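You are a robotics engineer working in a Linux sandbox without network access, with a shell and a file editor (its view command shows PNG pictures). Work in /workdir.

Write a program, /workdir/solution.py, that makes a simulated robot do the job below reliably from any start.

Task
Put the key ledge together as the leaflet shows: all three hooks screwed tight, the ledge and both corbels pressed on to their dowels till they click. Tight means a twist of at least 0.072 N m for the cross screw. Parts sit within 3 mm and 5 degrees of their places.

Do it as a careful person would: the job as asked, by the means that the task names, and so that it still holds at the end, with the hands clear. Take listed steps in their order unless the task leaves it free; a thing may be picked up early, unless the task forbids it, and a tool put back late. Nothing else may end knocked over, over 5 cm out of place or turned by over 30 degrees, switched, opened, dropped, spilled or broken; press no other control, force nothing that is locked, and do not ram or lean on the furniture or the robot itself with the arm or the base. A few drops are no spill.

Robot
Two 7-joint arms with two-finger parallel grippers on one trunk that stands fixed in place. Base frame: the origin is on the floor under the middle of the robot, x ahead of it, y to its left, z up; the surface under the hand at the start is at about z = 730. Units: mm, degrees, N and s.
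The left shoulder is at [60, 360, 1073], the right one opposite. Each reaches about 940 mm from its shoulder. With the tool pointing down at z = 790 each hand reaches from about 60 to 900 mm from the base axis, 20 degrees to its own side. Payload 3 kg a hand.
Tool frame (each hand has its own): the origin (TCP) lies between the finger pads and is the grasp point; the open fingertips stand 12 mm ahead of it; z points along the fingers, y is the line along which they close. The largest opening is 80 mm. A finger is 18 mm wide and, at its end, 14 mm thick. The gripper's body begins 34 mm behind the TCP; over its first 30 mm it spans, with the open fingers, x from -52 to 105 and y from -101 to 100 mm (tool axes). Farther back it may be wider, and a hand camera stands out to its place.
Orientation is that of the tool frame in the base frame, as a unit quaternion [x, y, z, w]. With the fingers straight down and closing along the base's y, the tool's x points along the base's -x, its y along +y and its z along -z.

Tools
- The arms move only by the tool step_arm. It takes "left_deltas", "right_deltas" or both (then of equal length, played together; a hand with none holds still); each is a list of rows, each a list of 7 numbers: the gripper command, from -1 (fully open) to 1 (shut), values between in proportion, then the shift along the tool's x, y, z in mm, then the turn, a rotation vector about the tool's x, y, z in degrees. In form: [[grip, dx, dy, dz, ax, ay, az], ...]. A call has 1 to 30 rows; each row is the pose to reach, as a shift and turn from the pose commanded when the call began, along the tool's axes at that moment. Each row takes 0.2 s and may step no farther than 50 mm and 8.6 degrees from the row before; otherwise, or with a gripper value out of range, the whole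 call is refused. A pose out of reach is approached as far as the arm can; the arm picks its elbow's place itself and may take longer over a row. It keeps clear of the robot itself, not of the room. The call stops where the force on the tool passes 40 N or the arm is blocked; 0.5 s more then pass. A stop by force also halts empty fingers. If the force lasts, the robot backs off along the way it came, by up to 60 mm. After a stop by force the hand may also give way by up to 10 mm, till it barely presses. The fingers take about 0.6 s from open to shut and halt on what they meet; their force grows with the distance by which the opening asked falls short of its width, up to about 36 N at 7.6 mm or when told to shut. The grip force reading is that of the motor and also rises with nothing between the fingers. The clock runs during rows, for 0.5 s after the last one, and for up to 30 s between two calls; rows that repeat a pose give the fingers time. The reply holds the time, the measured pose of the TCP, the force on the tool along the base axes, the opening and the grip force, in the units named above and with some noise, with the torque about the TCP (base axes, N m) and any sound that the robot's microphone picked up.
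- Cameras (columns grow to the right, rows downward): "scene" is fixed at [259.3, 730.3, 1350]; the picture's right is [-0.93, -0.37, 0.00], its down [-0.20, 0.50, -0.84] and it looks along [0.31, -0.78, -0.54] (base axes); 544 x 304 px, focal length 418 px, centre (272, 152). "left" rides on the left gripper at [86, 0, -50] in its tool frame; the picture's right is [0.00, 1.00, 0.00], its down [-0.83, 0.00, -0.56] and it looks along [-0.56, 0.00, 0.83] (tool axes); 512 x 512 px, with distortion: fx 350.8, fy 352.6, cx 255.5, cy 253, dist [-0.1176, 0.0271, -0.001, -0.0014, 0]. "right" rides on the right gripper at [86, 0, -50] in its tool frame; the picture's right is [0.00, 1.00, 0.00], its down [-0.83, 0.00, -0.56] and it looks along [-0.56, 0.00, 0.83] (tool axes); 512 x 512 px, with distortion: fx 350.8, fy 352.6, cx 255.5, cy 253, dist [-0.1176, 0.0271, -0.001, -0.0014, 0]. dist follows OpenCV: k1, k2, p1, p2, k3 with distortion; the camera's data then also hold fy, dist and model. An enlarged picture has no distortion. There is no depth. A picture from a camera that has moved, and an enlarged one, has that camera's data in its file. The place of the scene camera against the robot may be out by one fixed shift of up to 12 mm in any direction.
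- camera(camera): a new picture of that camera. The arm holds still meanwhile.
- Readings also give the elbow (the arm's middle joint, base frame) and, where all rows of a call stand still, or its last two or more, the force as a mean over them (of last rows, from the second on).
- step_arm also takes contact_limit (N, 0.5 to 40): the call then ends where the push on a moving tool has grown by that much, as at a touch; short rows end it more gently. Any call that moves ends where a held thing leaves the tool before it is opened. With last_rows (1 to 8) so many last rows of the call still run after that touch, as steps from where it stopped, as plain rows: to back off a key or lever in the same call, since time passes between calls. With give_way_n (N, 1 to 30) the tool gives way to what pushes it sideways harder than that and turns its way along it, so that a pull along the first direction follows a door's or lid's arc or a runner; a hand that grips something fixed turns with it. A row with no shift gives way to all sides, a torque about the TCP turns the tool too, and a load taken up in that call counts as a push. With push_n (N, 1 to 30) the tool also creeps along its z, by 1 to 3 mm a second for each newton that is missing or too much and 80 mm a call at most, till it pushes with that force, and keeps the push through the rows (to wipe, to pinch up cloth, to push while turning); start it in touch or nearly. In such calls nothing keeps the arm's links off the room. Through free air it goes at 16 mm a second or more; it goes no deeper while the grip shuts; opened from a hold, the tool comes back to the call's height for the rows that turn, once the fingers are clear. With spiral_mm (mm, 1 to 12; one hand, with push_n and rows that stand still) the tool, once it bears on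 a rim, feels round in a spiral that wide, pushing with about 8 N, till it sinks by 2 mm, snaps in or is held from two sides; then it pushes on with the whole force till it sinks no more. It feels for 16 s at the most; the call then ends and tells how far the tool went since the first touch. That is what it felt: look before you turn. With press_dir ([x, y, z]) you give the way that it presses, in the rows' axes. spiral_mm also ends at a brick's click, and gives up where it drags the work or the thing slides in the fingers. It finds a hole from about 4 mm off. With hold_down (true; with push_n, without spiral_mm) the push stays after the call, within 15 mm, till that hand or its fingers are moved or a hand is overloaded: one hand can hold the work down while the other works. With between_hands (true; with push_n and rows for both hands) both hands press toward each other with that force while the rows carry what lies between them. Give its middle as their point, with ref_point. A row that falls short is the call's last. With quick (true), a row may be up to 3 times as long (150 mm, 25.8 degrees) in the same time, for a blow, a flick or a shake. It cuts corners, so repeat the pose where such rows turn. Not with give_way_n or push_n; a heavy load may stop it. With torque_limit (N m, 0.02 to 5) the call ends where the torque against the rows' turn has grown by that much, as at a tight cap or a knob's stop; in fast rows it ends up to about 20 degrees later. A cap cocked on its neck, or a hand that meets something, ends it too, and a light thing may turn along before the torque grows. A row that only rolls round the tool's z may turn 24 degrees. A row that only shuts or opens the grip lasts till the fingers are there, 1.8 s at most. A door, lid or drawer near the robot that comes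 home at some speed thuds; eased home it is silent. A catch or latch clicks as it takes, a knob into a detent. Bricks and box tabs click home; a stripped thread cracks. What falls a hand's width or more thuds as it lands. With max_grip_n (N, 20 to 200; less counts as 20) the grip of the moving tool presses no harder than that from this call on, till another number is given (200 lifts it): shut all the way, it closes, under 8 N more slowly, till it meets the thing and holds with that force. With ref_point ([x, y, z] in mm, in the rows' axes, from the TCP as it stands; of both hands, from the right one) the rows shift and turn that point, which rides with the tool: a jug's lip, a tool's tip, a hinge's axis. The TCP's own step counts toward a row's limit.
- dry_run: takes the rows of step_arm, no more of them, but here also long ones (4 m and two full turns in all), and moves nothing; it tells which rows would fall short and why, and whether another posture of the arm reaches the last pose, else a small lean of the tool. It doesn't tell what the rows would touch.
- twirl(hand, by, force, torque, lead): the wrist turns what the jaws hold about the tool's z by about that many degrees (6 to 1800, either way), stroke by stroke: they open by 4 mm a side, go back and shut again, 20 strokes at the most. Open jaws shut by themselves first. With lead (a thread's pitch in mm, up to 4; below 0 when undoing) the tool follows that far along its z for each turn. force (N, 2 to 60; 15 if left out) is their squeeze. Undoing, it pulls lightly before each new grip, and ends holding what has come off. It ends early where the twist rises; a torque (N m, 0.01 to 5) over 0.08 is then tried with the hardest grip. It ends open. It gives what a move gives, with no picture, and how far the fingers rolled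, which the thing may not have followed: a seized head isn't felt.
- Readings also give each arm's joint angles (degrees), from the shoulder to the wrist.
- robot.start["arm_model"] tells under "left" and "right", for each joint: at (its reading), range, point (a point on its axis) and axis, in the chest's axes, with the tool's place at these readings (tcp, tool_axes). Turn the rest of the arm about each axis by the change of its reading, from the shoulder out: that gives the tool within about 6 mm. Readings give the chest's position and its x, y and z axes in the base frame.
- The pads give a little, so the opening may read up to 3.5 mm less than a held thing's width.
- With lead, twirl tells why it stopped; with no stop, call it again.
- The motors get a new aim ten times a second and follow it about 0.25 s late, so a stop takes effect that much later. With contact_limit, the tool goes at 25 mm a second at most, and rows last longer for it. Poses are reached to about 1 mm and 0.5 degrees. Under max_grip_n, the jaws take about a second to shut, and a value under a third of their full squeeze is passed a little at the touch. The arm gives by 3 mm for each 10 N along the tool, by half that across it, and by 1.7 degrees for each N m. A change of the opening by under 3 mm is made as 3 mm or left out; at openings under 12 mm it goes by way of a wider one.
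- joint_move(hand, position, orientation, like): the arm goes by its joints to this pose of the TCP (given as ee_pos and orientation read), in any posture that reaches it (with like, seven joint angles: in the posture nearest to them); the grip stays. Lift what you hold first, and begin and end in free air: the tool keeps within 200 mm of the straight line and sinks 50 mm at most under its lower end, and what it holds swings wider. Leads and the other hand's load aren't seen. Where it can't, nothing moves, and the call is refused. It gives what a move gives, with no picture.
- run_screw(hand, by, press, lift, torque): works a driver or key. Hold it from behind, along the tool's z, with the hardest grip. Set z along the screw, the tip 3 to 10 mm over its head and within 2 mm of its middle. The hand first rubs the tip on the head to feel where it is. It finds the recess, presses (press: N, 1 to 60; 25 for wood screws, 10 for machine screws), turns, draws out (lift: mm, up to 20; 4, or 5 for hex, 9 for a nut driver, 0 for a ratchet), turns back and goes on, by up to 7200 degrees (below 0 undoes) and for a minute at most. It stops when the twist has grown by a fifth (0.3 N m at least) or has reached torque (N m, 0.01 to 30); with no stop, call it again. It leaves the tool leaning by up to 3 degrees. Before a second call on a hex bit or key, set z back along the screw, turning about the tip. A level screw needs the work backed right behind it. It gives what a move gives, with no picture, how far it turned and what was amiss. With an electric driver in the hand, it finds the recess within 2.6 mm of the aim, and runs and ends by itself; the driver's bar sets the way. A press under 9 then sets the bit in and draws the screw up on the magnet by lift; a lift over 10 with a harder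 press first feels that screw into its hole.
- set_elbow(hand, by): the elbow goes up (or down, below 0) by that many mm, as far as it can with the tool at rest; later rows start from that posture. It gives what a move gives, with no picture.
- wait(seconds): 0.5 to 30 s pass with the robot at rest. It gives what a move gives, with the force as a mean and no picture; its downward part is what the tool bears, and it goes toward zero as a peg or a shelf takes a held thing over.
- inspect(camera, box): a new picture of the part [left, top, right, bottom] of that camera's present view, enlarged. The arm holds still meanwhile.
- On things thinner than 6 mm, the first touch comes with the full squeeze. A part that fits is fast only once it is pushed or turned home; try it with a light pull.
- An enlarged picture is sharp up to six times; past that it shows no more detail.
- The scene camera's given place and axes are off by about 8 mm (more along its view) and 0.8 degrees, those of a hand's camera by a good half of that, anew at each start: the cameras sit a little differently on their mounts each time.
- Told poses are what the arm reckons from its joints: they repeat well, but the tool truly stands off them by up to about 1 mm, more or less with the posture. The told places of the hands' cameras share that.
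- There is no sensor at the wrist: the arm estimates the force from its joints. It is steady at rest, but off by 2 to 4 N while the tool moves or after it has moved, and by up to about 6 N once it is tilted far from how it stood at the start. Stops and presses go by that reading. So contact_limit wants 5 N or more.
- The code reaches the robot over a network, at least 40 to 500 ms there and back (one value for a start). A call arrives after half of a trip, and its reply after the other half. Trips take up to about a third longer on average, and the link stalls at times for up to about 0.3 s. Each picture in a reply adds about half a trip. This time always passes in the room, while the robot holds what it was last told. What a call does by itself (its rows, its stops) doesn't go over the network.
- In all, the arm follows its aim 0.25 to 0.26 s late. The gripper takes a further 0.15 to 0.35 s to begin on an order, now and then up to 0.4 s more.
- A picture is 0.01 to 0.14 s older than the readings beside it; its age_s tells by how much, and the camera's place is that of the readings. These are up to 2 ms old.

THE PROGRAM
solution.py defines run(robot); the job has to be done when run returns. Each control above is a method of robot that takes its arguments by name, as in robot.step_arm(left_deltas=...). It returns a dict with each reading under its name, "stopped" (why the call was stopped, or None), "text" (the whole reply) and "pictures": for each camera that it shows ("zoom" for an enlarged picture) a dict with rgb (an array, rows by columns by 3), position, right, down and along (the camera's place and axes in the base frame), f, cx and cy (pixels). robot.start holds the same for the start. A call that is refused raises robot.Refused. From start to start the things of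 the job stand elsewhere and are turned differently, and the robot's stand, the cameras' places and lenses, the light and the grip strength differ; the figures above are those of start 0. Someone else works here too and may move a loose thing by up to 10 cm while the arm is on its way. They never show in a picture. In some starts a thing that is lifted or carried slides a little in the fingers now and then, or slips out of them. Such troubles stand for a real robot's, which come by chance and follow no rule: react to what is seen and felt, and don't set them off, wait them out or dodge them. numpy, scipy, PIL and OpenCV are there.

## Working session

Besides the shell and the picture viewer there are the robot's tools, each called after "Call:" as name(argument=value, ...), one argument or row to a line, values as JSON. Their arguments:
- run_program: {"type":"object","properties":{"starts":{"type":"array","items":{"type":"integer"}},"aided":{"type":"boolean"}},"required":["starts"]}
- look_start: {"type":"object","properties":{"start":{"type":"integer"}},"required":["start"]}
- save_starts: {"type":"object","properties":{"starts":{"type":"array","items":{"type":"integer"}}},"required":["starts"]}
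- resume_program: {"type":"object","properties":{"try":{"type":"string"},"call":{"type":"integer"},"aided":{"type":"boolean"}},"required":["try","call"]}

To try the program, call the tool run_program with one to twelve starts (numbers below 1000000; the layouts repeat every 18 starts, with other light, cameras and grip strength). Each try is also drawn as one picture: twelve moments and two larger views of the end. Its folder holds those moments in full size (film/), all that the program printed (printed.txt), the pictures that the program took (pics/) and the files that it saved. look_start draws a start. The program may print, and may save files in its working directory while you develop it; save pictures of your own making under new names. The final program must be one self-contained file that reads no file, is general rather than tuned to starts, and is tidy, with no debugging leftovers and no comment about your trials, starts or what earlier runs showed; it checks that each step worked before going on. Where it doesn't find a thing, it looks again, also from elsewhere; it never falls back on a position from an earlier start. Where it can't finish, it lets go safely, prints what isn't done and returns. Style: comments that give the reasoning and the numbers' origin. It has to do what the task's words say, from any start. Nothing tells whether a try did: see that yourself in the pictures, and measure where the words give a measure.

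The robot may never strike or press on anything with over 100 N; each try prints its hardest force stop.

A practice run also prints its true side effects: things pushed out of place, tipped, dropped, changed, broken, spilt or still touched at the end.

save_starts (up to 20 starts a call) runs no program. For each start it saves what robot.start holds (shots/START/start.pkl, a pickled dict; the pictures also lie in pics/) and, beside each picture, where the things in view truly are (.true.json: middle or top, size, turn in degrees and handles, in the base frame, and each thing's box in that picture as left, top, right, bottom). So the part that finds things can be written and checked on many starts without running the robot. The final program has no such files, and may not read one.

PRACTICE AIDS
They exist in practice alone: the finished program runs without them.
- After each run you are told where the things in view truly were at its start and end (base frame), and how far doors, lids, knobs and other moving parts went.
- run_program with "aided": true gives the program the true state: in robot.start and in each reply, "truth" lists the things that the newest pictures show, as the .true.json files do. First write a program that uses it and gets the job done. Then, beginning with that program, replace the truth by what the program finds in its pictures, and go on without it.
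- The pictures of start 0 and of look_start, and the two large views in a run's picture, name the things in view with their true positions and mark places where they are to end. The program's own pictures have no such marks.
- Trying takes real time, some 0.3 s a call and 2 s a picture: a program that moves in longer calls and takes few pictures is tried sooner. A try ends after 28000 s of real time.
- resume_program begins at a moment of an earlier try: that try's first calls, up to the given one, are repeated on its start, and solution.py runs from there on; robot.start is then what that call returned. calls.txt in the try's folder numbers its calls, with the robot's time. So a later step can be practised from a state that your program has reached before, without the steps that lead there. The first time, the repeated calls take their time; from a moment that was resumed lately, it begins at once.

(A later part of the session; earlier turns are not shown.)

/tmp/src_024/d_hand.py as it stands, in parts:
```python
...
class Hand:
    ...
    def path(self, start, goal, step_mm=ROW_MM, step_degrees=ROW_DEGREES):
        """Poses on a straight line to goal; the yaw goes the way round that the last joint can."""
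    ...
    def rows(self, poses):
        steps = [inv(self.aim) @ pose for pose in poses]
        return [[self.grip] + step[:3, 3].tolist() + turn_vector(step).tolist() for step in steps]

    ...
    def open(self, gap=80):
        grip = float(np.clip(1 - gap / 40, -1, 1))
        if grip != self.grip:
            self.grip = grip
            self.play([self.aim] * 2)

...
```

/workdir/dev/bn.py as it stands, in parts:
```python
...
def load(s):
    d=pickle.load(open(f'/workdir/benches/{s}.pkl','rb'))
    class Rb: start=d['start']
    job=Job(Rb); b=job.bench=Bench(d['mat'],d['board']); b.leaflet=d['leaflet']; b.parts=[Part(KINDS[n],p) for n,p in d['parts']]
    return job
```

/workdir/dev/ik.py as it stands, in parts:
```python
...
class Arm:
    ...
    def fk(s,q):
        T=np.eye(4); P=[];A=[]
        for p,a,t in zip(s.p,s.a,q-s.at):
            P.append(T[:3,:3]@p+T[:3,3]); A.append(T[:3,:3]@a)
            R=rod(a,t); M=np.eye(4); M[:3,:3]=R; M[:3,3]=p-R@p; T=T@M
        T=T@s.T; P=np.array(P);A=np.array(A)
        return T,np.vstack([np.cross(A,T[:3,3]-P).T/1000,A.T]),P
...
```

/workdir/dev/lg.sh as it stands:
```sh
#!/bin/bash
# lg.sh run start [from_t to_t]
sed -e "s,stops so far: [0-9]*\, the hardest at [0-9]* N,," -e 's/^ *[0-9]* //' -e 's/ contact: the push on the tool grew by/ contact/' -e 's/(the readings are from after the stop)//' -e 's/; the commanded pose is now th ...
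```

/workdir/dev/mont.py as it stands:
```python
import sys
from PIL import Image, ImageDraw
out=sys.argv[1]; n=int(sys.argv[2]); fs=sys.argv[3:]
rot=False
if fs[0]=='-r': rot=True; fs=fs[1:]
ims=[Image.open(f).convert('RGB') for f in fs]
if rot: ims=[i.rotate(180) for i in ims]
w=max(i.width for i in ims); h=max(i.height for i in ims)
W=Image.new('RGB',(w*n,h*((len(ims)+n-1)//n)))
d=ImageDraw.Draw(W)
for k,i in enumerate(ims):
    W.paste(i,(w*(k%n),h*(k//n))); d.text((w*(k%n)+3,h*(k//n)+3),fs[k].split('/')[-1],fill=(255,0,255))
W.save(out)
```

```bash
cd /workdir && sed -n '/def make_walls/,/return/p' src/b_models.py; cat > /tmp/w.py <<'E'
import sys; sys.path.insert(0,'dev')
from ik import *
for f in sorted(glob.glob('runs/024_start*/tape.pkl')):
    st,tape=pickle.load(open(f,'rb')); arms={h:Arm(st,h) for h in ('left','right')}
    b=[t for t in st['truth'] if t['name']=='back board'][0]['centre']
    seen=0; near=[]
    for n,(name,kw,r) in enumerate(tape,1):
        if isinstance(r,str) or 'right_joint angles' not in r: continue
        q=np.radians(r['right_joint angles']); T,J,P=arms['right'].fk(q)
        l=[x for x in r['text'].split('\n') if 'leant' in x or 'blocked' in x]
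        if l and seen<3 : seen+=1; print(f[5:16],n,name,l[0][:50],'J',np.degrees(q).round(),'elbow-wall',(P[3]-(0,b[1]-600,0)).round(),'wrist',(P[4]-(0,b[1]-600,0)).round(),'tcp',T[:3,3].round())
        if not l: near.append((P[3,1]-b[1]+600,P[4,1]-b[1]+600,n))
    near=np.array(near); print(f[5:16],'by',b[1],'min elbow',near[near[:,0].argmin()],'min wrist',near[near[:,1].argmin()])
E
python3 /tmp/w.py
```

```text
def make_walls():
    """The walls behind the table and on its right, in the mat's frame."""
    shape = Shape()
    shape.piece(box_corners((385, 480), (-700, 600), (-MAT_HEIGHT, 1500)))
    shape.piece(box_corners((-500, 385), (-700, -600), (-MAT_HEIGHT, 1500)))
    return shape
024_start18 298 step_arm the right forearm leant on something, up to 13 N J [-145.   51.  130.  160.  -42.   64.   18.] elbow-wall [ -76.   98. 1313.] wrist [ 296.  166. 1207.] tcp [ 382. -439. 1001.]
024_start18 301 step_arm the right forearm leant on something, up to 20 N J [-144.   51.  130.  160.  -41.   64.   19.] elbow-wall [ -75.   98. 1313.] wrist [ 297.  168. 1208.] tcp [ 382. -437. 1002.]
024_start18 303 joint_move the right forearm leant on something, up to 21 N J [-146.   48.  132.  160.  -38.   63.   17.] elbow-wall [ -70.  113. 1326.] wrist [ 299.  170. 1206.] tcp [ 380. -436.  997.]
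024_start18 by -33.0 min elbow [ 97.3 281.7 310. ] min wrist [258.4 164.9  10. ]
024_start22 270 step_arm the right forearm leant on something, up to 54 N J [ -46.   40.   58.  125.  -56.   41. -116.] elbow-wall [ 274.  103. 1289.] wrist [ 531.  281. 1051.] tcp [ 606. -233.  851.]
024_start22 301 step_arm the right forearm leant on something, up to 13 N J [ -52.   38.   64.  126.  -20.   44. -125.] elbow-wall [ 256.   94. 1300.] wrist [ 526.  274. 1079.] tcp [ 575. -207.  885.]
024_start22 302 step_arm the right forearm leant on something, up to 5 N J [ -52.   38.   64.  126.  -20.   44. -125.] elbow-wall [ 256.   94. 1300.] wrist [ 526.  274. 1079.] tcp [ 575. -207.  885.]
024_start22 by 17.0 min elbow [101.5 259.6 297. ] min wrist [218.  157.9  10. ]
024_start23 by -83.0 min elbow [143.2 248.  310. ] min wrist [297.4 181.8  10. ]
024_start24 by -133.0 min elbow [285.5 436.1 136. ] min wrist [331.2 185.8  10. ]
024_start25 by -133.0 min elbow [280.  438.3 206. ] min wrist [335.  188.6  10. ]
024_start26 174 step_arm the right forearm leant on something, up to 57 N J [-108.   39.  125.  156.  -42.   49.   37.] elbow-wall [  76.   98. 1349.] wrist [ 346.  330. 1183.] tcp [ 423. -223.  988.]
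024_start26 452 step_arm the right forearm leant on something, up to 46 N J [-146.   49.  134.  160.  -38.   64.   19.] elbow-wall [ -72.  112. 1325.] wrist [ 298.  180. 1212.] tcp [ 382. -427. 1005.]
024_start26 454 joint_move the right forearm leant on something, up to 22 N J [-137.   45.  130.  157.  -33.   66.   19.] elbow-wall [ -34.   98. 1333.] wrist [ 325.  197. 1208.] tcp [ 388. -393.  997.]
024_start26 by -33.0 min elbow [ 97.8 330.1 175. ] min wrist [256.5 166.7  10. ]
024_start28 by -133.0 min elbow [129.9 368.7 385. ] min wrist [328.6 180.9  10. ]
024_start30 by -133.0 min elbow [247. 392. 340.] min wrist [333.3 182.9  10. ]
024_start31 by -33.0 min elbow [163.  196.6 552. ] min wrist [258.6 165.6  10. ]
024_start32 129 step_arm the right forearm leant on something, up to 49 N J [ 83. -30. -57. 160. -66.  62.  19.] elbow-wall [ 113.   96. 1369.] wrist [ 318.  337. 1137.] tcp [ 393. -253.  925.]
024_start32 138 step_arm the right forearm leant on something, up to 51 N J [100. -34. -68. 154. -43.  48.   7.] elbow-wall [ 161.   88. 1353.] wrist [ 339.  369. 1144.] tcp [ 372. -129.  938.]
024_start32 147 step_arm the right forearm leant on something, up to 59 N J [ 99. -33. -69. 154. -42.  47.  -3.] elbow-wall [ 160.   88. 1353.] wrist [ 346.  363. 1143.] tcp [ 382. -134.  938.]
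024_start32 by 17.0 min elbow [ 84.6 344.5 169. ] min wrist [206.5 155.9  10. ]
024_start34 by -83.0 min elbow [160.3 334.7 377. ] min wrist [290.  172.9  10. ]
024_start35 358 step_arm the right forearm leant on something, up to 34 N J [-66.  34.  85. 142.  -0.  24. -75.] elbow-wall [ 210.   88. 1330.] wrist [ 433.  322. 1107.] tcp [ 519. -122.  952.]
024_start35 360 step_arm the right forearm leant on something, up to 12 N J [-66.  34.  85. 142.  -0.  24. -75.] elbow-wall [ 211.   88. 1330.] wrist [ 433.  322. 1106.] tcp [ 518. -121.  951.]
024_start35 by 17.0 min elbow [ 88.4 321.7 359. ] min wrist [211.5 152.8  10. ]
```

```bash
cd /workdir && grep -h "fall short\|out of reach" runs/02[34]_start*/log.txt | grep -v TROUBLE | sed -e 's/.*(row [0-9]*: //' -e 's/ (1 is at the shoulder)//' -e 's/; short by.*//' | cut -c1-200 | sort | uniq -c | sort -rn | head -20; grep -h -A2 "unwind" runs/024_start*/log.txt | grep "unwind\|unwound\|joint_move" | cut -c1-170 | head -24
```

```text
    126 joint 7 at its end
     27 joint 2, 7 at its end
     16 joint 2, 4 at its end
      6 joint 4 at its end
      5 joint 5, 6 at its end
      2 joint 1, 3, 5 at its end
      1 the arm is stretched
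      1 joint 6 at its end
      1 joint 5, 7 at its end
      1 joint 3, 5 at its end
      1 joint 1, 5, 6 at its end
      1 joint 1, 3, 5, 6 at its end
  286 t276 unwind left [-125.9   44.   138.9  152.6  -29.7   66.6   34.8] [ 409.7  299.2 1049.8] 
  289 t282 unwound [  6.7 -33.4   2.9 154.    1.8  59.4   8.1] [ 410.2  300.3 1050.1] 
  541 t531 unwind right [-144.3   50.9  130.1  160.   -41.4   64.5   18.7] [ 382.4 -436.3 1001.8] 
  543   [303 joint_move t=532.9] the right forearm leant on something, up to 21 N | stops so far: 3 | stopped (right hand): the arm was blocked; the commanded pose is now
  543 t533 unwound [-146.4   47.7  131.7  159.9  -37.6   63.3   16.6] [ 379.6 -435.7  997.1] 
  545 t536 unwind right [-141.3   49.   132.4  159.   -37.2   65.1   21.5] [ 386.6 -408.8 1007.9] 
  546   [306 joint_move t=537.1] the right forearm leant on something, up to 14 N | stops so far: 5 | stopped (right hand): the arm was blocked; the commanded pose is now
  546 t537 unwound [-140.6   48.6  132.   158.8  -36.5   65.8   21. ] [ 384.2 -406.6 1005.5] 
  553 t547 unwind right [-125.5   44.3  138.4  152.4  -30.2   67.    35.3] [ 410.1 -300.7 1050.1] 
  557   [312 joint_move t=552.5] stops so far: 5
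  557 t552 unwound [  6.9 -33.6   2.8 154.2   1.7  59.1   8.2] [ 410.1 -300.2 1050.1] 
 1447 t1264 unwind left [-126.5   43.7  139.2  152.5  -29.6   66.3   34.4] [ 410.5  300.2 1050. ] 
 1451   [543 joint_move t=1269.2] stops so far: 5
 1451 t1269 unwound [  6.7 -33.4   2.9 154.1   1.8  59.2   8.1] [ 410.3  300.3 1050.1] 
 1597 t1463 unwind right [-128.7   42.5  141.2  152.8  -27.8   65.6   33.1] [ 409.8 -299.8 1049.7] 
 1602   [632 joint_move t=1469.0] stops so far: 5
 1602 t1469 unwound [  7.1 -33.5   2.5 154.2   1.6  59.3   8.4] [ 409.7 -299.9 1050. ] 
 2092 t1952 unwind left [-128.    43.1  140.5  152.8  -28.3   65.7   33.4] [ 409.8  300.2 1049.6] 
 2094   [767 joint_move t=1957.8] stops so far: 5
 2094 t1958 unwound [  6.7 -33.5   2.9 154.1   1.9  59.4   8.2] [ 409.4  300.1 1049.8] 
  588 t553 unwind right [-142.1   31.4  138.7  157.4  -21.2   50.9  -14.9] [ 420.9 -360.1  979.7] 
  588 REFUSED joint_move it found no way there; nothing moved
  588 t553 unwound [-142.1   31.4  138.7  157.4  -21.2   50.9  -14.9] [ 420.9 -360.1  979.7] 
  594 t562 unwind right [-144.2   34.9  144.9  158.   -21.8   54.4    2.5] [ 410.8 -344.7  999.7] 
```

```bash
cd /workdir && dev/lg.sh 024 25 560 900 | grep -v " leg \|review\|TRUE" | cut -c1-220 | head -90
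```

```text
t561 board [0.35 0.26 -0.66] -0.12 0.94 2496.00 
t568 sight screwdriver [-1.95 1.06 -0.39] [-0.01 -1.44 -0.34] 0.87 #33
t575 gripped left 31.40 31 [0.14 0.08 0.45] lean 7.64 [-1.4 -1.5 -1.5] 
 [364 step_arm t=579.5] stopped in row 12 (left hand): the held thing left the tool
t580 TROUBLE the left hand has lost its load 
t597 board [-0.18 -0.23 0.42] -0.08 0.96 2812.00 
t597 classify [453.16 -101.88 741.89] ['screwdriver 0.56 186'] 
t613 classify [471.1 -28.63 745.56] ['screwdriver 0.52 87'] 
t613 classify [456.17 -113.88 741.89] ['screwdriver 0.38 -97'] 
t613 classify [465.16 -104.88 741.89] ['screwdriver 0.51 103'] 
t627 classify [472.62 -30.24 743.96] ['screwdriver 0.54 106'] 
t627 classify [459.12 -38.88 741.89] ['screwdriver 0.85 741'] 
t627 found screwdriver [474.58 -14.06 744.43] [-0.96 -0.27 -0.03] 
t640 sight screwdriver [-0.88 -1.91 -0.18] [1.06 -0.2 -0.3] 0.51 #34
t640 TROUBLE the screwdriver isn't where it was 
t661 board [-0.03 -0.85 0.35] -0.25 0.90 2908.00 
t661 classify [444.16 -98.89 741.89] ['screwdriver 0.54 166'] 
t673 classify [471.65 -24.91 746.33] ['screwdriver 0.56 128'] 
t673 classify [468.17 -113.87 741.89] ['screwdriver 0.34 -196'] 
t673 classify [486.06 69.14 749.9] ['screwdriver 0.55 186'] 
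t688 classify [476.02 -3.58 745.39] ['screwdriver 0.76 375'] 
t688 found screwdriver [474.96 -14.63 744.83] [-0.96 -0.27 -0.02] 
t699 sight screwdriver [0.17 -0.76 -0.] [0.3 -0.06 -0.34] 0.56 #35
t707 gripped left 27.80 31 [0.42 -0.14 0.33] lean 11.11 [0.3 -0.1 0.4] 
 [427 step_arm t=711.4] stopped in row 12 (left hand): the held thing left the tool
t711 TROUBLE the left hand has lost its load 
t729 board [-0.12 1.07 -0.04] -0.09 0.94 3012.00 
t729 classify [531.08 42.16 749.9] ['screwdriver 0.84 742'] 
t729 found screwdriver [530.76 40.46 750.36] [-1. -0. -0.05] 
t736 sight screwdriver [0.38 -1.74 -0.23] [0.55 0.11 0.11] 0.68 #36
t743 gripped left 31.40 31 [-0.33 0.22 0.01] lean 7.47 [0.6 0.5 1.4] 
 [448 step_arm t=746.6] stopped in row 6 (left hand): the held thing left the tool
t747 TROUBLE the left hand has lost its load 
t761 board [0.18 -0.09 -0.24] -0.01 0.95 3128.00 
t761 classify [549.1 0.17 749.9] ['screwdriver 0.73 517'] 
t761 found screwdriver [549.69 -3.8 750.35] [-1. 0. -0.06] 
t761 TROUBLE no grasp is free for the screwdriver 
t782 board [-0.46 -0.97 0.36] -0.21 0.92 3272.00 
t782 TROUBLE no grasp is free for the screwdriver 
t798 board [0.09 -0.1 0.09] -0.21 0.91 3432.00 
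t798 TROUBLE no grasp is free for the screwdriver 
end; robot time 804.8 cpu 42
```

```bash
cd /workdir && dev/lg.sh 024 25 440 565 | grep -v " leg \|review" | cut -c1-260 | head -50; dev/lg.sh 024 25 560 900 | grep  "TRUE" | sed 's/.*screwd/screwd/' | cut -c1-60; python3 dev/dist.py 024 | tail -50
```

```text
t445 lowered [0.09 0.2 15.78] [-0.21 -0.1 0.38] [-0.1 -0.7 1.5] 
t448 board [-1.37 -0.02 -0.1] -0.05 0.97 584.00 
t453 board [0.69 0.43 -0.15] -0.11 0.91 728.00 
t453 misfit screw [-0.02 0.5 0.29] [0.85 -0.46 -0.] 0.99 #25
t453 DONE put 1 screw(s) in 
 TRUE hook(619,-228,774)y-90t0 hook(619,-133,774)y-90t0 hook(619,-38,774)y-90t0 screw(632,-38,756)y149t0 ledge(765,-133,772)y-90t0 screw(632,-133,756)y162t0 corbel(785,143,765)y79t0 corbel(755,205,765)y128t0 screw(476,-285,741)y-1
t462 sight screw [0.36 -0.22 -0.92] [-0.57 -0.35 0.01] 0.95 #26
t469 gripped right 7.80 9 [0.22 0.18 0.09] lean 0.00 [-0.1 0.6 -0.6] 
t480 board [-0.43 -0.52 0.18] -0.04 0.92 776.00 
t480 load screw [-0.09 0.04 0.27] [0.46 -0.56 0.] 0.99 7.80 #27
t483 board [0.01 0.04 0.1] -0.05 0.91 1368.00 
t483 load screw [-0.12 0.03 0.08] [0.11 -0.38 0.] 1.00 7.80 #28
t485 hole [-0.32 0.22 0.22] 0.83 #29
 [316 step_arm t=499.2] stopped in row 25 (right hand): the force on the tool changed by as much as was asked
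t500 lowered [0.19 -0.58 16.15] [-0.21 -0.08 -0.15] [-0.7 -0.9 0.5] 
t504 board [-0.5 0.12 -0.1] -0.17 0.91 796.00 
t508 board [0.4 0.52 -0.37] -0.21 0.97 756.00 
t508 misfit screw [0.04 0.43 0.19] [0.65 -0.5 -0.] 1.00 #30
t508 DONE tighten 3 screw(s) 
 TRUE hook(619,-227,774)y-90t0 hook(619,-133,774)y-90t0 hook(619,-38,774)y-90t0 screw(632,-38,756)y149t0 ledge(765,-133,772)y-90t0 corbel(785,143,765)y79t0 corbel(755,205,765)y128t0 screw(632,-228,756)y117t0 board(643,-133,753)y-9
t516 sight screwdriver [0.5 -0.09 -0.1] [0. 0.1 -0.1] 0.74 #31
t524 gripped right 31.10 31 [-0.04 0.03 0.47] lean 1.59 [0. 0.4 0.8] 
t531 load screwdriver [-0.06 -0.06 -0.41] [0. 0.39 -0.04] 0.78 31.10 #32
 [338 step_arm t=538.5] stopped in row 15 (right hand): the force on the tool changed by as much as was asked
t538 put screwdriver [1.1 0.03 -0.82] [-0.1 -0.7 0.5] 
 [342 dry_run t=None] left hand would fall short: row 5, 6, 7, 8 (row 5: joint 7 at its end (1 is at the shoulder); short by 18.0 mm and 61.0 degrees; another posture of the arm reaches the last pose)
 [343 dry_run t=None] left hand would fall short: row 5, 6, 7, 8 (row 5: joint 7 at its end (1 is at the shoulder); short by 18.0 mm and 61.0 degrees; another posture of the arm reaches the last pose)
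t546 TROUBLE no grasp is free for the screwdriver 
 TRUE hook(619,-227,774)y-90t0 hook(619,-133,774)y-90t0 hook(619,-38,774)y-90t0 screw(632,-38,756)y149t0 ledge(765,-133,772)y-90t0 corbel(785,143,765)y79t0 corbel(755,205,765)y128t0 screw(632,-228,756)y117t0
t561 board [0.35 0.26 -0.66] -0.12 0.94 2496.00 
screwd(478,-15,744)y76
 TRUE hook(619,-227,774)y-90t0 hook(619,-133,774)y-90t0 hook
 TRUE hook(619,-227,774)y-90t0 hook(619,-133,774)y-90t0 hook
screwd(550,-5,746)y94t
screwd(550,-5,746)y94t
screwd(550,-5,746)y94t
screwd(550,-5,746)y94t
024_start18 {'left': 14, 'right': 15} ['SLIP left t=303.6 after 5.0s z=819', 'SLIP left t=1302.3 after 11.0s z=975', 'SLIP left t=1377.1 after 1377.1s z=1000', 'SLIP right t=1377.1 after 3.9s z=884', 'SLIP left t=1473.6 after 25.0s z=975', 'SLIP left t=2112.1 after 6.0s z=834']
024_start22 {'left': 1, 'right': 6} []
024_start23 {'left': 10, 'right': 7} ['SLIP left t=1528.8 after 1.4s z=787']
024_start24 {'left': 3, 'right': 5} ['SLIP left t=323.3 after 323.3s z=1000', 'SLIP right t=323.3 after 4.8s z=831', 'SLIP left t=383.6 after 3.8s z=832']
024_start25 {'left': 6, 'right': 5} ['SLIP left t=579.5 after 4.6s z=887', 'SLIP left t=711.4 after 4.7s z=895', 'SLIP left t=746.6 after 3.3s z=884']
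024_start26 {'left': 7, 'right': 6} ['SLIP left t=892.9 after 10.3s z=976', 'SLIP left t=1026.9 after 73.4s z=979']
024_start28 {'left': 7, 'right': 11} []
024_start30 {'left': 5, 'right': 13} ['SLIP left t=610.8 after 610.8s z=1000', 'SLIP right t=610.8 after 10.8s z=971', 'SLIP left t=1503.2 after 1503.2s z=999', 'SLIP right t=1503.2 after 619.8s z=948', 'SLIP left t=1547.9 after 1547.9s z=1000', 'SLIP right t=1547.9 after 1.2s z=779']
024_start31 {'left': 5, 'right': 14} []
024_start32 {'left': 0, 'right': 2} []
024_start34 {'left': 8, 'right': 9} []
024_start35 {'left': 13, 'right': 7} ['SLIP left t=389.5 after 5.0s z=832', 'SLIP left t=1537.3 after 1.3s z=789']
```

View /workdir/runs/024_start25/film.png

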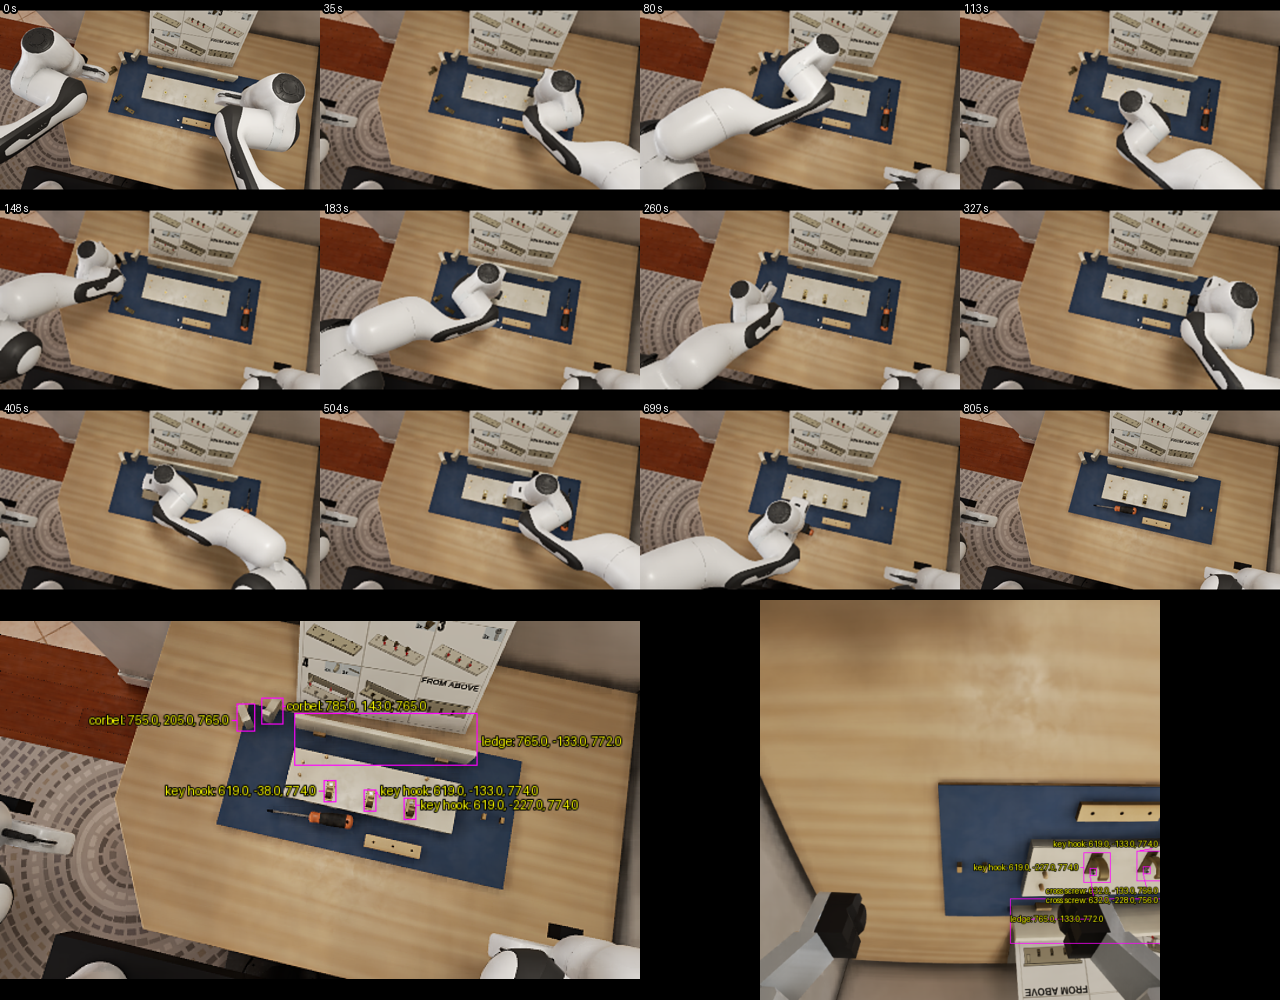

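```bash
cd /workdir && cat > dev/tp.py <<'E'
import pickle,sys,numpy as np
from scipy.spatial.transform import Rotation as Ro
np.set_printoptions(suppress=True,precision=0,linewidth=220)
st,tape=pickle.load(open(f'runs/{sys.argv[1]}/tape.pkl','rb')); h=sys.argv[2]
for a in sys.argv[3:]:
    a,b=(a.split('-')*2)[:2]
    for n in range(int(a),int(b)+1):
        name,kw,r=tape[n-1]
        if isinstance(r,str) or h+'_ee_pos' not in r: print(n,name); continue
        R=Ro.from_quat(r[h+'_orientation']).as_matrix(); rows=kw.get(h+'_deltas')
        print(n,name,r['time'],len(rows) if rows else '',np.array(rows[-1]) if rows else '',np.array(r[h+'_ee_pos']),'z',(R[:,2]*100),'x',(R[:,0]*100),'J',np.array(r[h+'_joint angles']),'F',np.array(r[h+'_force']),'gap',r[h+'_finger_gap'],r[h+'_finger_force'],r.get('heard') or '',(r['stopped'] or '')[-30:])
E
python3 dev/tp.py 024_start25 left 362-365 425-427 446-448; python3 dev/tp.py 024_start25 right 333-338
```

```text
362 step_arm 574.9 5 [1. 0. 0. 0. 0. 0. 0.] [318.   4. 746.] z [ 13.   0. -99.] x [99. -1. 13.] J [ 52.  27.  -3. 144. -45.   6. -87.] F [-1. -2. -2.] gap 31.4 28.9  
363 step_arm 576.5 5 [  1.   3.   0. -25.   0.   0.   0.] [318.   4. 771.] z [ 13.   0. -99.] x [99. -1. 13.] J [ 48.  22.   1. 146. -42.   9. -90.] F [-1. -0. -4.] gap 31.1 29.2  
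364 step_arm 579.5 26 [  1. 216. -80. -93. -22. -33. -90.] [404.  37. 887.] z [  8. -26. -96.] x [ 79.  61. -10.] J [  28.    4.   16.  150.   29.   14. -124.] F [-1. -1. -1.] gap 0.0 15.2  d pose is now the measured one
365 step_arm 581.1 2 [0. 0. 0. 0. 0. 0. 0.] [404.  37. 887.] z [  8. -26. -96.] x [ 79.  61. -10.] J [  28.    4.   16.  150.   28.   14. -124.] F [-1. -1. -1.] gap 38.9 0.0  
425 step_arm 706.7 5 [1. 0. 0. 0. 0. 0. 0.] [469. -50. 754.] z [ -4. -19. -98.] x [ 19.  96. -19.] J [ 32.  37.  12. 122.   8.  16. -68.] F [ 0. -0.  0.] gap 27.8 28.4  
426 step_arm 708.4 5 [  1.  -5.   0. -25.   0.   0.   0.] [468. -49. 779.] z [ -4. -19. -98.] x [ 19.  96. -19.] J [ 31.  34.  13. 124.   8.  18. -68.] F [ 1.  0. -3.] gap 27.8 29.0  
427 step_arm 711.4 17 [   1.  118.   25. -142.   -6.  -44.   -9.] [519.  84. 895.] z [  0. -81. -59.] x [  1.  59. -81.] J [ -12.   18.   34.  134.   80.   41. -140.] F [ 3.  1. -2.] gap 0.0 22.7  d pose is now the measured one
446 step_arm 743.3 5 [1. 0. 0. 0. 0. 0. 0.] [538.   3. 754.] z [ -3.  13. -99.] x [-20.  97.  13.] J [ 35.  40.   2. 110. -10.  36. -33.] F [1. 0. 1.] gap 31.4 28.6  
447 step_arm 744.9 5 [  1.   3.  -0. -25.   0.   0.   0.] [538.   3. 779.] z [ -3.  13. -99.] x [-20.  97.  13.] J [ 35.  37.   2. 111. -10.  38. -33.] F [-1. -0. -2.] gap 31.4 28.6  
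448 step_arm 746.6 17 [   1.   94.   -2. -101.    3.  -42.   11.] [538.   7. 884.] z [  -3.    9. -100.] x [-19.  98.   9.] J [ 32.  24.   5. 114.  -7.  46. -37.] F [-0.  1. -0.] gap 0.0 23.1  d pose is now the measured one
333 step_arm 525.2 5 [  1.  -1.   0. -25.   0.   0.   0.] [ 604. -423.  780.] z [   3.   -1. -100.] x [-100.    1.   -3.] J [-19.  30.  11. 127. -15.  22.   4.] F [ 0. -0. -3.] gap 31.1 29.0  
334 step_arm 531.3 27 [  1. 287. 423.  -5.  -0.   0.  -0.] [320.   2. 776.] z [   2.    0. -100.] x [-100.    0.   -2.] J [ 33.  22.  16. 145. -30.  14.  77.] F [ 0. -0. -2.] gap 31.1 29.0  
335 inspect
336 step_arm 532.8 3 [ 1.  0.  0.  0.  0. -0.  0.] [320.   3. 775.] z [   3.   -0. -100.] x [-100.    0.   -3.] J [ 34.  23.  16. 145. -30.  14.  77.] F [-0. -1. -1.] gap 31.1 29.0  
337 step_arm 534.8 7 [ 1.  1. -0. 21.  0.  0.  0.] [320.   2. 755.] z [   3.   -0. -100.] x [-100.    0.   -3.] J [ 36.  26.  13. 143. -34.  12.  81.] F [-0.  0.  0.] gap 31.1 29.0  
338 step_arm 538.5 20 [ 1.  0. -0. 14.  0.  0.  0.] [320.   2. 747.] z [   3.   -0. -100.] x [-100.    0.   -3.] J [ 37.  28.  11. 143. -35.  11.  82.] F [-0. -1.  0.] gap 31.1 28.3  , as far along as the tool got
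```

```bash
cd /workdir && for s in 18 26 30; do echo == $s; dev/lg.sh 024 $s | grep -B4 -A1 "lost its load\|doesn't sit" | grep -v " leg \|review\|TRUE\|board" | cut -c1-170; done | head -90
```

```text
== 18
t282 unwound [6.7 -33.4 2.9 154. 1.8 59.4 8.1] [410.2 300.3 1050.1] 
t288 sight hook [0.5 0.16 -0.36] [-0.36 -0.08 0.7] 0.98 #9
t299 gripped left 13.60 14 [0.31 -0.31 0.15] lean 0.00 [-0.8 -0.7 -0.7] 
 [165 step_arm t=303.6] stopped in row 13 (left hand): the held thing left the tool
t304 TROUBLE the left hand has lost its load 
--
 [554 step_arm t=1292.8] stops so far: 5
 [555 step_arm t=1295.0] stops so far: 5
 [556 step_arm t=1300.7] stops so far: 5
 [557 step_arm t=1302.3] stops so far: 5 | stopped in row 5 (left hand): the held thing left the tool
t1302 TROUBLE the left hand has lost its load 
--
 [589 step_arm t=1373.2] stops so far: 5
t1373 gripped right 31.10 31 [0.07 0.18 0.08] lean 18.63 [-1.6 0.9 -2.1] 
 [590 step_arm t=1375.0] stops so far: 5
 [591 step_arm t=1377.1] stops so far: 5 | stopped in row 6 (right hand): the held thing left the tool
t1377 TROUBLE the right hand has lost its load 
--
 [632 joint_move t=1469.0] stops so far: 5
t1469 unwound [7.1 -33.5 2.5 154.2 1.6 59.3 8.4] [409.7 -299.9 1050.] 
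 [633 step_arm t=1472.1] stops so far: 5
 [634 step_arm t=1473.6] stops so far: 5 | stopped in row 4 (left hand): the held thing left the tool
t1474 TROUBLE the left hand has lost its load 
--
 [841 step_arm t=2106.1] stops so far: 5
t2106 gripped left 19.60 20.00 [0.67 0.03 0.58] lean 20.00 [0.6 -1.2 -0.4] 
 [842 step_arm t=2107.9] stops so far: 5
 [843 step_arm t=2112.1] stops so far: 5 | stopped in row 16 (left hand): the held thing left the tool
t2112 TROUBLE the left hand has lost its load 
== 26
 [413 step_arm t=884.2] hardest press of base, trunk or arm so far: 40 N | stops so far: 1
 [414 step_arm t=886.3] hardest press of base, trunk or arm so far: 40 N | stops so far: 1
 [415 step_arm t=891.8] hardest press of base, trunk or arm so far: 40 N | stops so far: 1
 [416 step_arm t=892.9] hardest press of base, trunk or arm so far: 40 N | stops so far: 1 | stopped in row 4 (left hand): the held thing left the tool
t893 TROUBLE the left hand has lost its load 
--
 [485 step_arm t=1022.2] hardest press of base, trunk or arm so far: 46 N | stops so far: 14
 [486 step_arm t=1026.9] hardest press of base, trunk or arm so far: 46 N | stops so far: 14 | stopped in row 22 (left hand): the held thing left the tool
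t1027 TROUBLE the left hand has lost its load 
--
 [524 step_arm t=1101.1] hardest press of base, trunk or arm so far: 46 N | stops so far: 14
 [525 step_arm t=1107.8] hardest press of base, trunk or arm so far: 46 N | stops so far: 14
 [526 step_arm t=1108.9] hardest press of base, trunk or arm so far: 46 N | stops so far: 14
t1109 load screwdriver [0.86 0.49 -0.02] [-0.21 -2.24 0.17] 0.45 31.30 #51
t1109 TROUBLE the screwdriver doesn't sit in the hand as it should 
== 30
t592 handover [0.27 0.7 -1.59] 1.04 0.69 #32
t597 taker at [-0.2 -0.3 0.24] 
t600 taken 33.00 [-1.8 0.4 1.4] [-1.1 0.3 0.3] 
 [337 step_arm t=610.8] stopped in row 4 (right hand): the held thing left the tool
t611 TROUBLE the right hand has lost its load 
--
t1497 driven [-0.08 0.51 13.32] [-0.93 -0.44 0.] 103.49 
t1500 DONE put the screwdriver back 
 [523 step_arm t=1503.2] stopped in row 16 (right hand): the held thing left the tool
t1503 TROUBLE the right hand has lost its load 
--
t1538 sight screwdriver [0.48 1.24 -0.17] [0. 0. 0.04] 0.73 #73
t1547 gripped right 31.00 31 [-0.08 -0.38 0.18] lean 1.45 [-0.1 -0.1 0.] 
 [545 step_arm t=1547.9] stopped in row 4 (right hand): the held thing left the tool
t1548 TROUBLE the right hand has lost its load 
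```

```bash
cd /workdir && sed -i -e 's/| grep -v "\\] \*\$ "/| sed -e "s,hardest press of base\\, trunk or arm so far: [0-9]* N |,," -e "s,stops so far: [0-9]*,," -e "s,\\] *|* *$,]," | grep -v "\\] *$ "/' dev/lg.sh; dev/lg.sh 024 24 380 470 | grep -v " leg \|review" | cut -c1-200 | head -24; for s in 18 31 34; do echo == $s; dev/lg.sh 024 $s | grep -B9 -A1 "isn't down" | grep -v " leg \|review\|board \[" | cut -c1-150; done
```

```text
t380 gripped left 7.90 9 [0.43 0.29 0.47] lean 0.00 [-1.4 -1. 2.]
 [223 step_arm t=383.6] stopped in row 8 (left hand): the held thing left the tool
t384 TROUBLE the left hand has lost its load 
 TRUE hook(621,-133,774)y-90t0 hook(621,-38,774)y-90t0 hook(621,-228,774)y-90t0 screw(561,30,741)y56t82 ledge(765,-133,772)y-90t0 screw(510,-307,749)y-97t0 corbel(618,155,765)y-104t0 corbel(705,236,74
t404 unwind right [-29.1 -41.2 36.5 153. 25.7 64.5 -11.5] [410. -299.9 1049.6]
t406 unwound [4.8 -33.6 4.8 154.1 3. 59.3 7.5] [410. -299.7 1050.3]
t414 board [0.98 0.4 0.7] 0.06 0.92 4444.00 
t414 classify [542.99 -137.6 749.81] ['screw 0.70 85']
t426 classify [548.04 -130.61 741.75] ['screw 0.91 100']
t426 found screw [548.18 -130.4 742.82] [-0.99 0. 0.14]
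t432 sight screw [0.02 0.14 -0.09] [0.12 -0.1 -0.] 1.00 #15
t439 gripped right 7.90 9 [-0.43 0.12 -0.07] lean 0.00 [-0.1 0.1 -0.6]
t447 board [-0.63 0.31 0.63] 0.03 0.85 800.00 
t447 load screw [-0.09 0.11 0.91] [1.34 -0.87 0.01] 0.99 7.90 #16
t450 board [0.11 -0.09 -0.01] 0.02 0.89 1408.00 
t450 load screw [0.15 0.06 -0.09] [0.17 -0.16 0.] 1.00 7.90 #17
t452 hole [-0.08 -0.19 0.41] 0.83 #18
 [264 step_arm t=459.0] stopped in row 24 (right hand): the force on the tool changed by as much as was asked
t460 lowered [-0.2 -0.26 15.67] [-0.3 0.04 -0.13] [-1.2 0.3 -1.]
t464 board [-0.34 -0.27 -0.23] -0.06 0.91 776.00 
t468 board [0.64 0.64 -0.31] -0.11 0.94 760.00 
t468 misfit screw [0.28 0.16 0.21] [0.1 -0.88 -0.] 1.00 #19
t468 DONE put 2 screw(s) in 
 TRUE hook(621,-133,774)y-90t0 hook(621,-38,774)y-90t0 hook(620,-228,774)y-90t0 screw(561,30,741)y56t82 ledge(765,-133,772)y-90t0 screw(634,-228,756)y38t0 corbel(618,155,765)y-104t0 corbel(705,236,740
== 18
 [204 step_arm t=373.6] stopped in row 9 (right hand): the force on the tool changed by as much as was asked
t375 lowered [-0.01 0.49 5.92] [-0.81 0.19 3.12] [0. 0.1 -1.9]
 [208 step_arm t=380.1] stopped in row 8 (right hand): the force on the tool changed by as much as was asked
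t381 lowered [-0. 0.09 6.22] [-0.8 0.09 3.32] [0.5 0.1 -2.2]
 [213 step_arm t=387.9] stopped in row 8 (right hand): the force on the tool changed by as much as was asked
t389 lowered [-0.11 -0.11 5.62] [-0.11 -0.11 2.92] [0.7 0. -1.9]
t401 misfit hook [-0.04 -1.08 3.85] [0.2 -1.34 0.52] 0.74 #13
t401 TROUBLE the hook isn't down in its pocket 
 TRUE hook(621,-34,774)y-90t0 hook(620,62,774)y-90t0 hook(620,-129,777)y-90t0 ledge(765,-33,772)y-90t0 screw(554,-62,749)y174t0 corbel(701,232,765)y-9
--
 [255 step_arm t=456.2] stopped in row 10 (right hand): the force on the tool changed by as much as was asked
t457 lowered [0.01 0.25 6.5] [0.21 0.25 2.1] [0.5 -1.3 -2.]
 [265 step_arm t=470.7] stopped in row 8 (right hand): the force on the tool changed by as much as was asked
t472 lowered [0.51 0.05 5.9] [-0.19 0.35 2.1] [0.5 0.8 -3.3]
 [275 step_arm t=485.4] stopped in row 7 (right hand): the force on the tool changed by as much as was asked
t487 lowered [0.61 0.05 5.7] [0.71 -0.25 2.1] [-0.5 -0.8 -2.2]
t499 misfit hook [0.31 -0.59 1.93] [-5.51 0.54 0.41] 0.67 #17
t499 TROUBLE the hook isn't down in its pocket 
 TRUE hook(621,-34,774)y-90t0 hook(620,62,774)y-90t0 hook(621,-126,775)y-89t10 ledge(765,-33,772)y-90t0 screw(554,-62,749)y174t0 corbel(701,232,765)y-
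== 31
 [162 step_arm t=289.0] stopped in row 9 (right hand): the force on the tool changed by as much as was asked
t290 lowered [0.56 1. 5.49] [0.06 1. 2.69] [-0.1 0.3 0.5]
 [166 step_arm t=295.6] stopped in row 8 (right hand): the force on the tool changed by as much as was asked
t297 lowered [0.06 -0.2 5.79] [-0.04 0.1 2.69] [-0.6 0. 0.3]
 [170 step_arm t=301.8] stopped in row 7 (right hand): the force on the tool changed by as much as was asked
t303 lowered [0.16 0.3 5.69] [0.16 0.3 2.79] [-0.1 0. 0.6]
t315 misfit hook [-1.27 -1.43 4.11] [0.41 -1.03 -0.14] 0.86 #12
t315 TROUBLE the hook isn't down in its pocket 
 TRUE hook(621,62,774)y-90t0 hook(621,-33,774)y-90t0 hook(619,-129,777)y-91t0 screw(473,-44,733)y96t82 ledge(765,-33,772)y-90t0 screw(503,-197,749)y25
== 34
 [102 step_arm t=208.6] stopped in row 9 (left hand): the force on the tool changed by as much as was asked
t210 lowered [0.37 1.02 6.46] [0.57 0.72 3.16] [-0.4 0.2 0.8]
 [106 step_arm t=215.8] stopped in row 10 (left hand): the force on the tool changed by as much as was asked
t217 lowered [0.07 -0.28 5.86] [-0.83 -0.58 3.06] [-0.8 0.3 -1.]
 [116 step_arm t=231.4] stopped in row 7 (left hand): the force on the tool changed by as much as was asked
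t233 lowered [0.26 -0.08 6.86] [0.36 -0.58 2.86] [0. -0.9 -0.5]
t246 misfit hook [0.08 -0.38 1.47] [-3.18 0.2 -0.46] 0.74 #4
t246 TROUBLE the hook isn't down in its pocket 
 TRUE hook(474,-120,756)y143t17 hook(621,15,775)y-89t10 hook(490,-284,758)y124t0 screw(480,-180,741)y-178t0 ledge(765,-83,772)y-90t0 screw(500,-245,74
```

```bash
cd /workdir && dev/lg.sh 024 18 340 402 | grep -v " leg \|review" | cut -c1-150 | head -20; dev/lg.sh 024 31 255 316 | grep -v " leg \|review" | cut -c1-150 | head -12; python3 dev/mont.py /tmp/m.png 3 runs/024_start18/d01[1237]_*.jpg runs/024_start31/d01[12]_*.jpg; sed -n '/^BOARD_TOP/,/^def make_board/p' src/b_models.py | head -20;  sed -n '/^def make_board/,/^def make_corbel/p' src/b_models.py
```

```text
t345 gripped right 13.80 14 [-0.39 -0.34 -0.18] lean 0.00 [0.9 0.6 -1.8]
t355 board [-0.37 0.03 0.63] 0.11 0.97 832.00 
t355 load hook [-0.4 -0.04 -0.63] [-0.26 1.01 -0.2] 0.95 13.80 #11
t358 board [-0.01 0. -0.12] 0.11 0.97 1184.00 
t358 load hook [0.17 -0.01 -0.17] [0. 0.02 -0.14] 0.95 13.80 #12
 [204 step_arm t=373.6] stopped in row 9 (right hand): the force on the tool changed by as much as was asked
t375 lowered [-0.01 0.49 5.92] [-0.81 0.19 3.12] [0. 0.1 -1.9]
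 [208 step_arm t=380.1] stopped in row 8 (right hand): the force on the tool changed by as much as was asked
t381 lowered [-0. 0.09 6.22] [-0.8 0.09 3.32] [0.5 0.1 -2.2]
 [213 step_arm t=387.9] stopped in row 8 (right hand): the force on the tool changed by as much as was asked
t389 lowered [-0.11 -0.11 5.62] [-0.11 -0.11 2.92] [0.7 0. -1.9]
t396 board [0.11 -0. -0.02] 0.15 0.99 724.00 
t401 board [0.74 0.06 0.04] 0.06 0.97 1028.00 
t401 misfit hook [-0.04 -1.08 3.85] [0.2 -1.34 0.52] 0.74 #13
t401 TROUBLE the hook isn't down in its pocket 
 TRUE hook(621,-34,774)y-90t0 hook(620,62,774)y-90t0 hook(620,-129,777)y-90t0 ledge(765,-33,772)y-90t0 screw(554,-62,749)y174t0 corbel(701,232,765)y-9
t257 sight hook [-1.9 -0.27 -0.86] [0.02 -0.42 0.28] 0.86 #9
t265 gripped right 13.70 14 [0.39 0.43 -0.44] lean 0.00 [0.2 -0.9 0.2]
t271 board [-0.67 -0.63 0.21] 0.02 0.99 808.00 
t271 load hook [0.15 0.03 -1.73] [-0.06 -0.61 0.71] 0.99 13.70 #10
t274 board [0.01 0.02 0.23] 0.00 0.96 1180.00 
t274 load hook [-0. 0.02 0.14] [0.11 0.59 -0.01] 0.95 13.70 #11
 [162 step_arm t=289.0] stopped in row 9 (right hand): the force on the tool changed by as much as was asked
t290 lowered [0.56 1. 5.49] [0.06 1. 2.69] [-0.1 0.3 0.5]
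 [166 step_arm t=295.6] stopped in row 8 (right hand): the force on the tool changed by as much as was asked
t297 lowered [0.06 -0.2 5.79] [-0.04 0.1 2.69] [-0.6 0. 0.3]
 [170 step_arm t=301.8] stopped in row 7 (right hand): the force on the tool changed by as much as was asked
t303 lowered [0.16 0.3 5.69] [0.16 0.3 2.79] [-0.1 0. 0.6]
BOARD_TOP = 19
POCKET_DEPTH = 3
POCKETS = [(-24, y) for y in (95, 0, -95)]
HOOK_PLATE = 4
HOOK_HOLE, HOOK_END = 13, 24  # from the hook's middle, along its x
SCREW_SHANK, SCREW_LENGTH = 18, 22
SCREW_DROP = 13         # a screw falls that far into its hook's hole before its thread bites
SCREW_HOLES = [(x + HOOK_HOLE, y, BOARD_TOP - POCKET_DEPTH + HOOK_PLATE - SCREW_DROP) for x, y in POCKETS]
DOWELS = [(x, side * y) for side in (1, -1) for x, y in ((-4, 172), (28, 172), (52, 120))]
DOWEL_HEIGHT = 12.5
CORBEL_SEATS = [(13, 172), (13, -172)]
LEDGE_SEAT = (52, 0)
LEDGE_HEIGHT = 68
DRIVER_BUTT, DRIVER_BALANCE, DRIVER_TIP = -104, -38, 100.3  # along its z, from the handle's front
FINGERTIP = 12
TABLE = 730             # about, as the task tells


def make_board():
def make_board():
    shape = Shape(4)
    shape.piece(box_corners((-60, 60), (-200, 200), (0, BOARD_TOP - POCKET_DEPTH)))
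    between = [((-49, 1), y) for y in ((-200, -105), (-85, -10), (10, 85), (105, 200))]
    for x, y in between + [(x, (-200, 200)) for x in ((-60, -49), (1, 60))]:
        shape.piece(box_corners(x, y, (0, BOARD_TOP)))
    shape.rectangle((-60, 60), (-200, 200), BOARD_TOP)
    for x, y in POCKETS:
        shape.rectangle((x - 24.6, x + 24.6), (y - 9.55, y + 9.55), BOARD_TOP - 0.6)  # below its chamfer
        for radius in (2.95, 4.7):  # the threaded brass insert
            shape.circle((x + HOOK_HOLE, y, BOARD_TOP - POCKET_DEPTH), radius)
    for x, y in DOWELS:
        shape.rod(np.array([x, y, BOARD_TOP]), [(0, 3.95), (DOWEL_HEIGHT - 1.5, 3.95), (DOWEL_HEIGHT, 2.4)])
    return shape


def make_hook(with_plate=True):
    outer = [(-15.6, 3.8), (-21.4, 11.4), (-23.5, 23.5), (-20.1, 34.6), (-10.4, 40.6), (-2.6, 39.6), (-1.1, 38.6)]
    inner = [(-10, 3.8), (-17, 13.5), (-18.7, 23), (-16, 31.7), (-9.6, 35.8), (-3.3, 34.9), (-1.5, 35.5)]
    tip = [(-0.6, 37)]
    shape = Shape(2)
    if with_plate:
        shape.block((-HOOK_END, HOOK_END), (-9, 9), (0, HOOK_PLATE - 0.2))  # its edges are bevelled
        shape.circle((HOOK_HOLE, 0, HOOK_PLATE - 0.2), 3)
    shape.prism(outer + tip + inner[::-1], 6.95, blended=range(1, 14))
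    for i in range(len(outer) - 1):
        shape.slab(outer[i:i + 2] + inner[i:i + 2] + tip * (i == 5), 6.95)
    return shape


def make_corbel():
```

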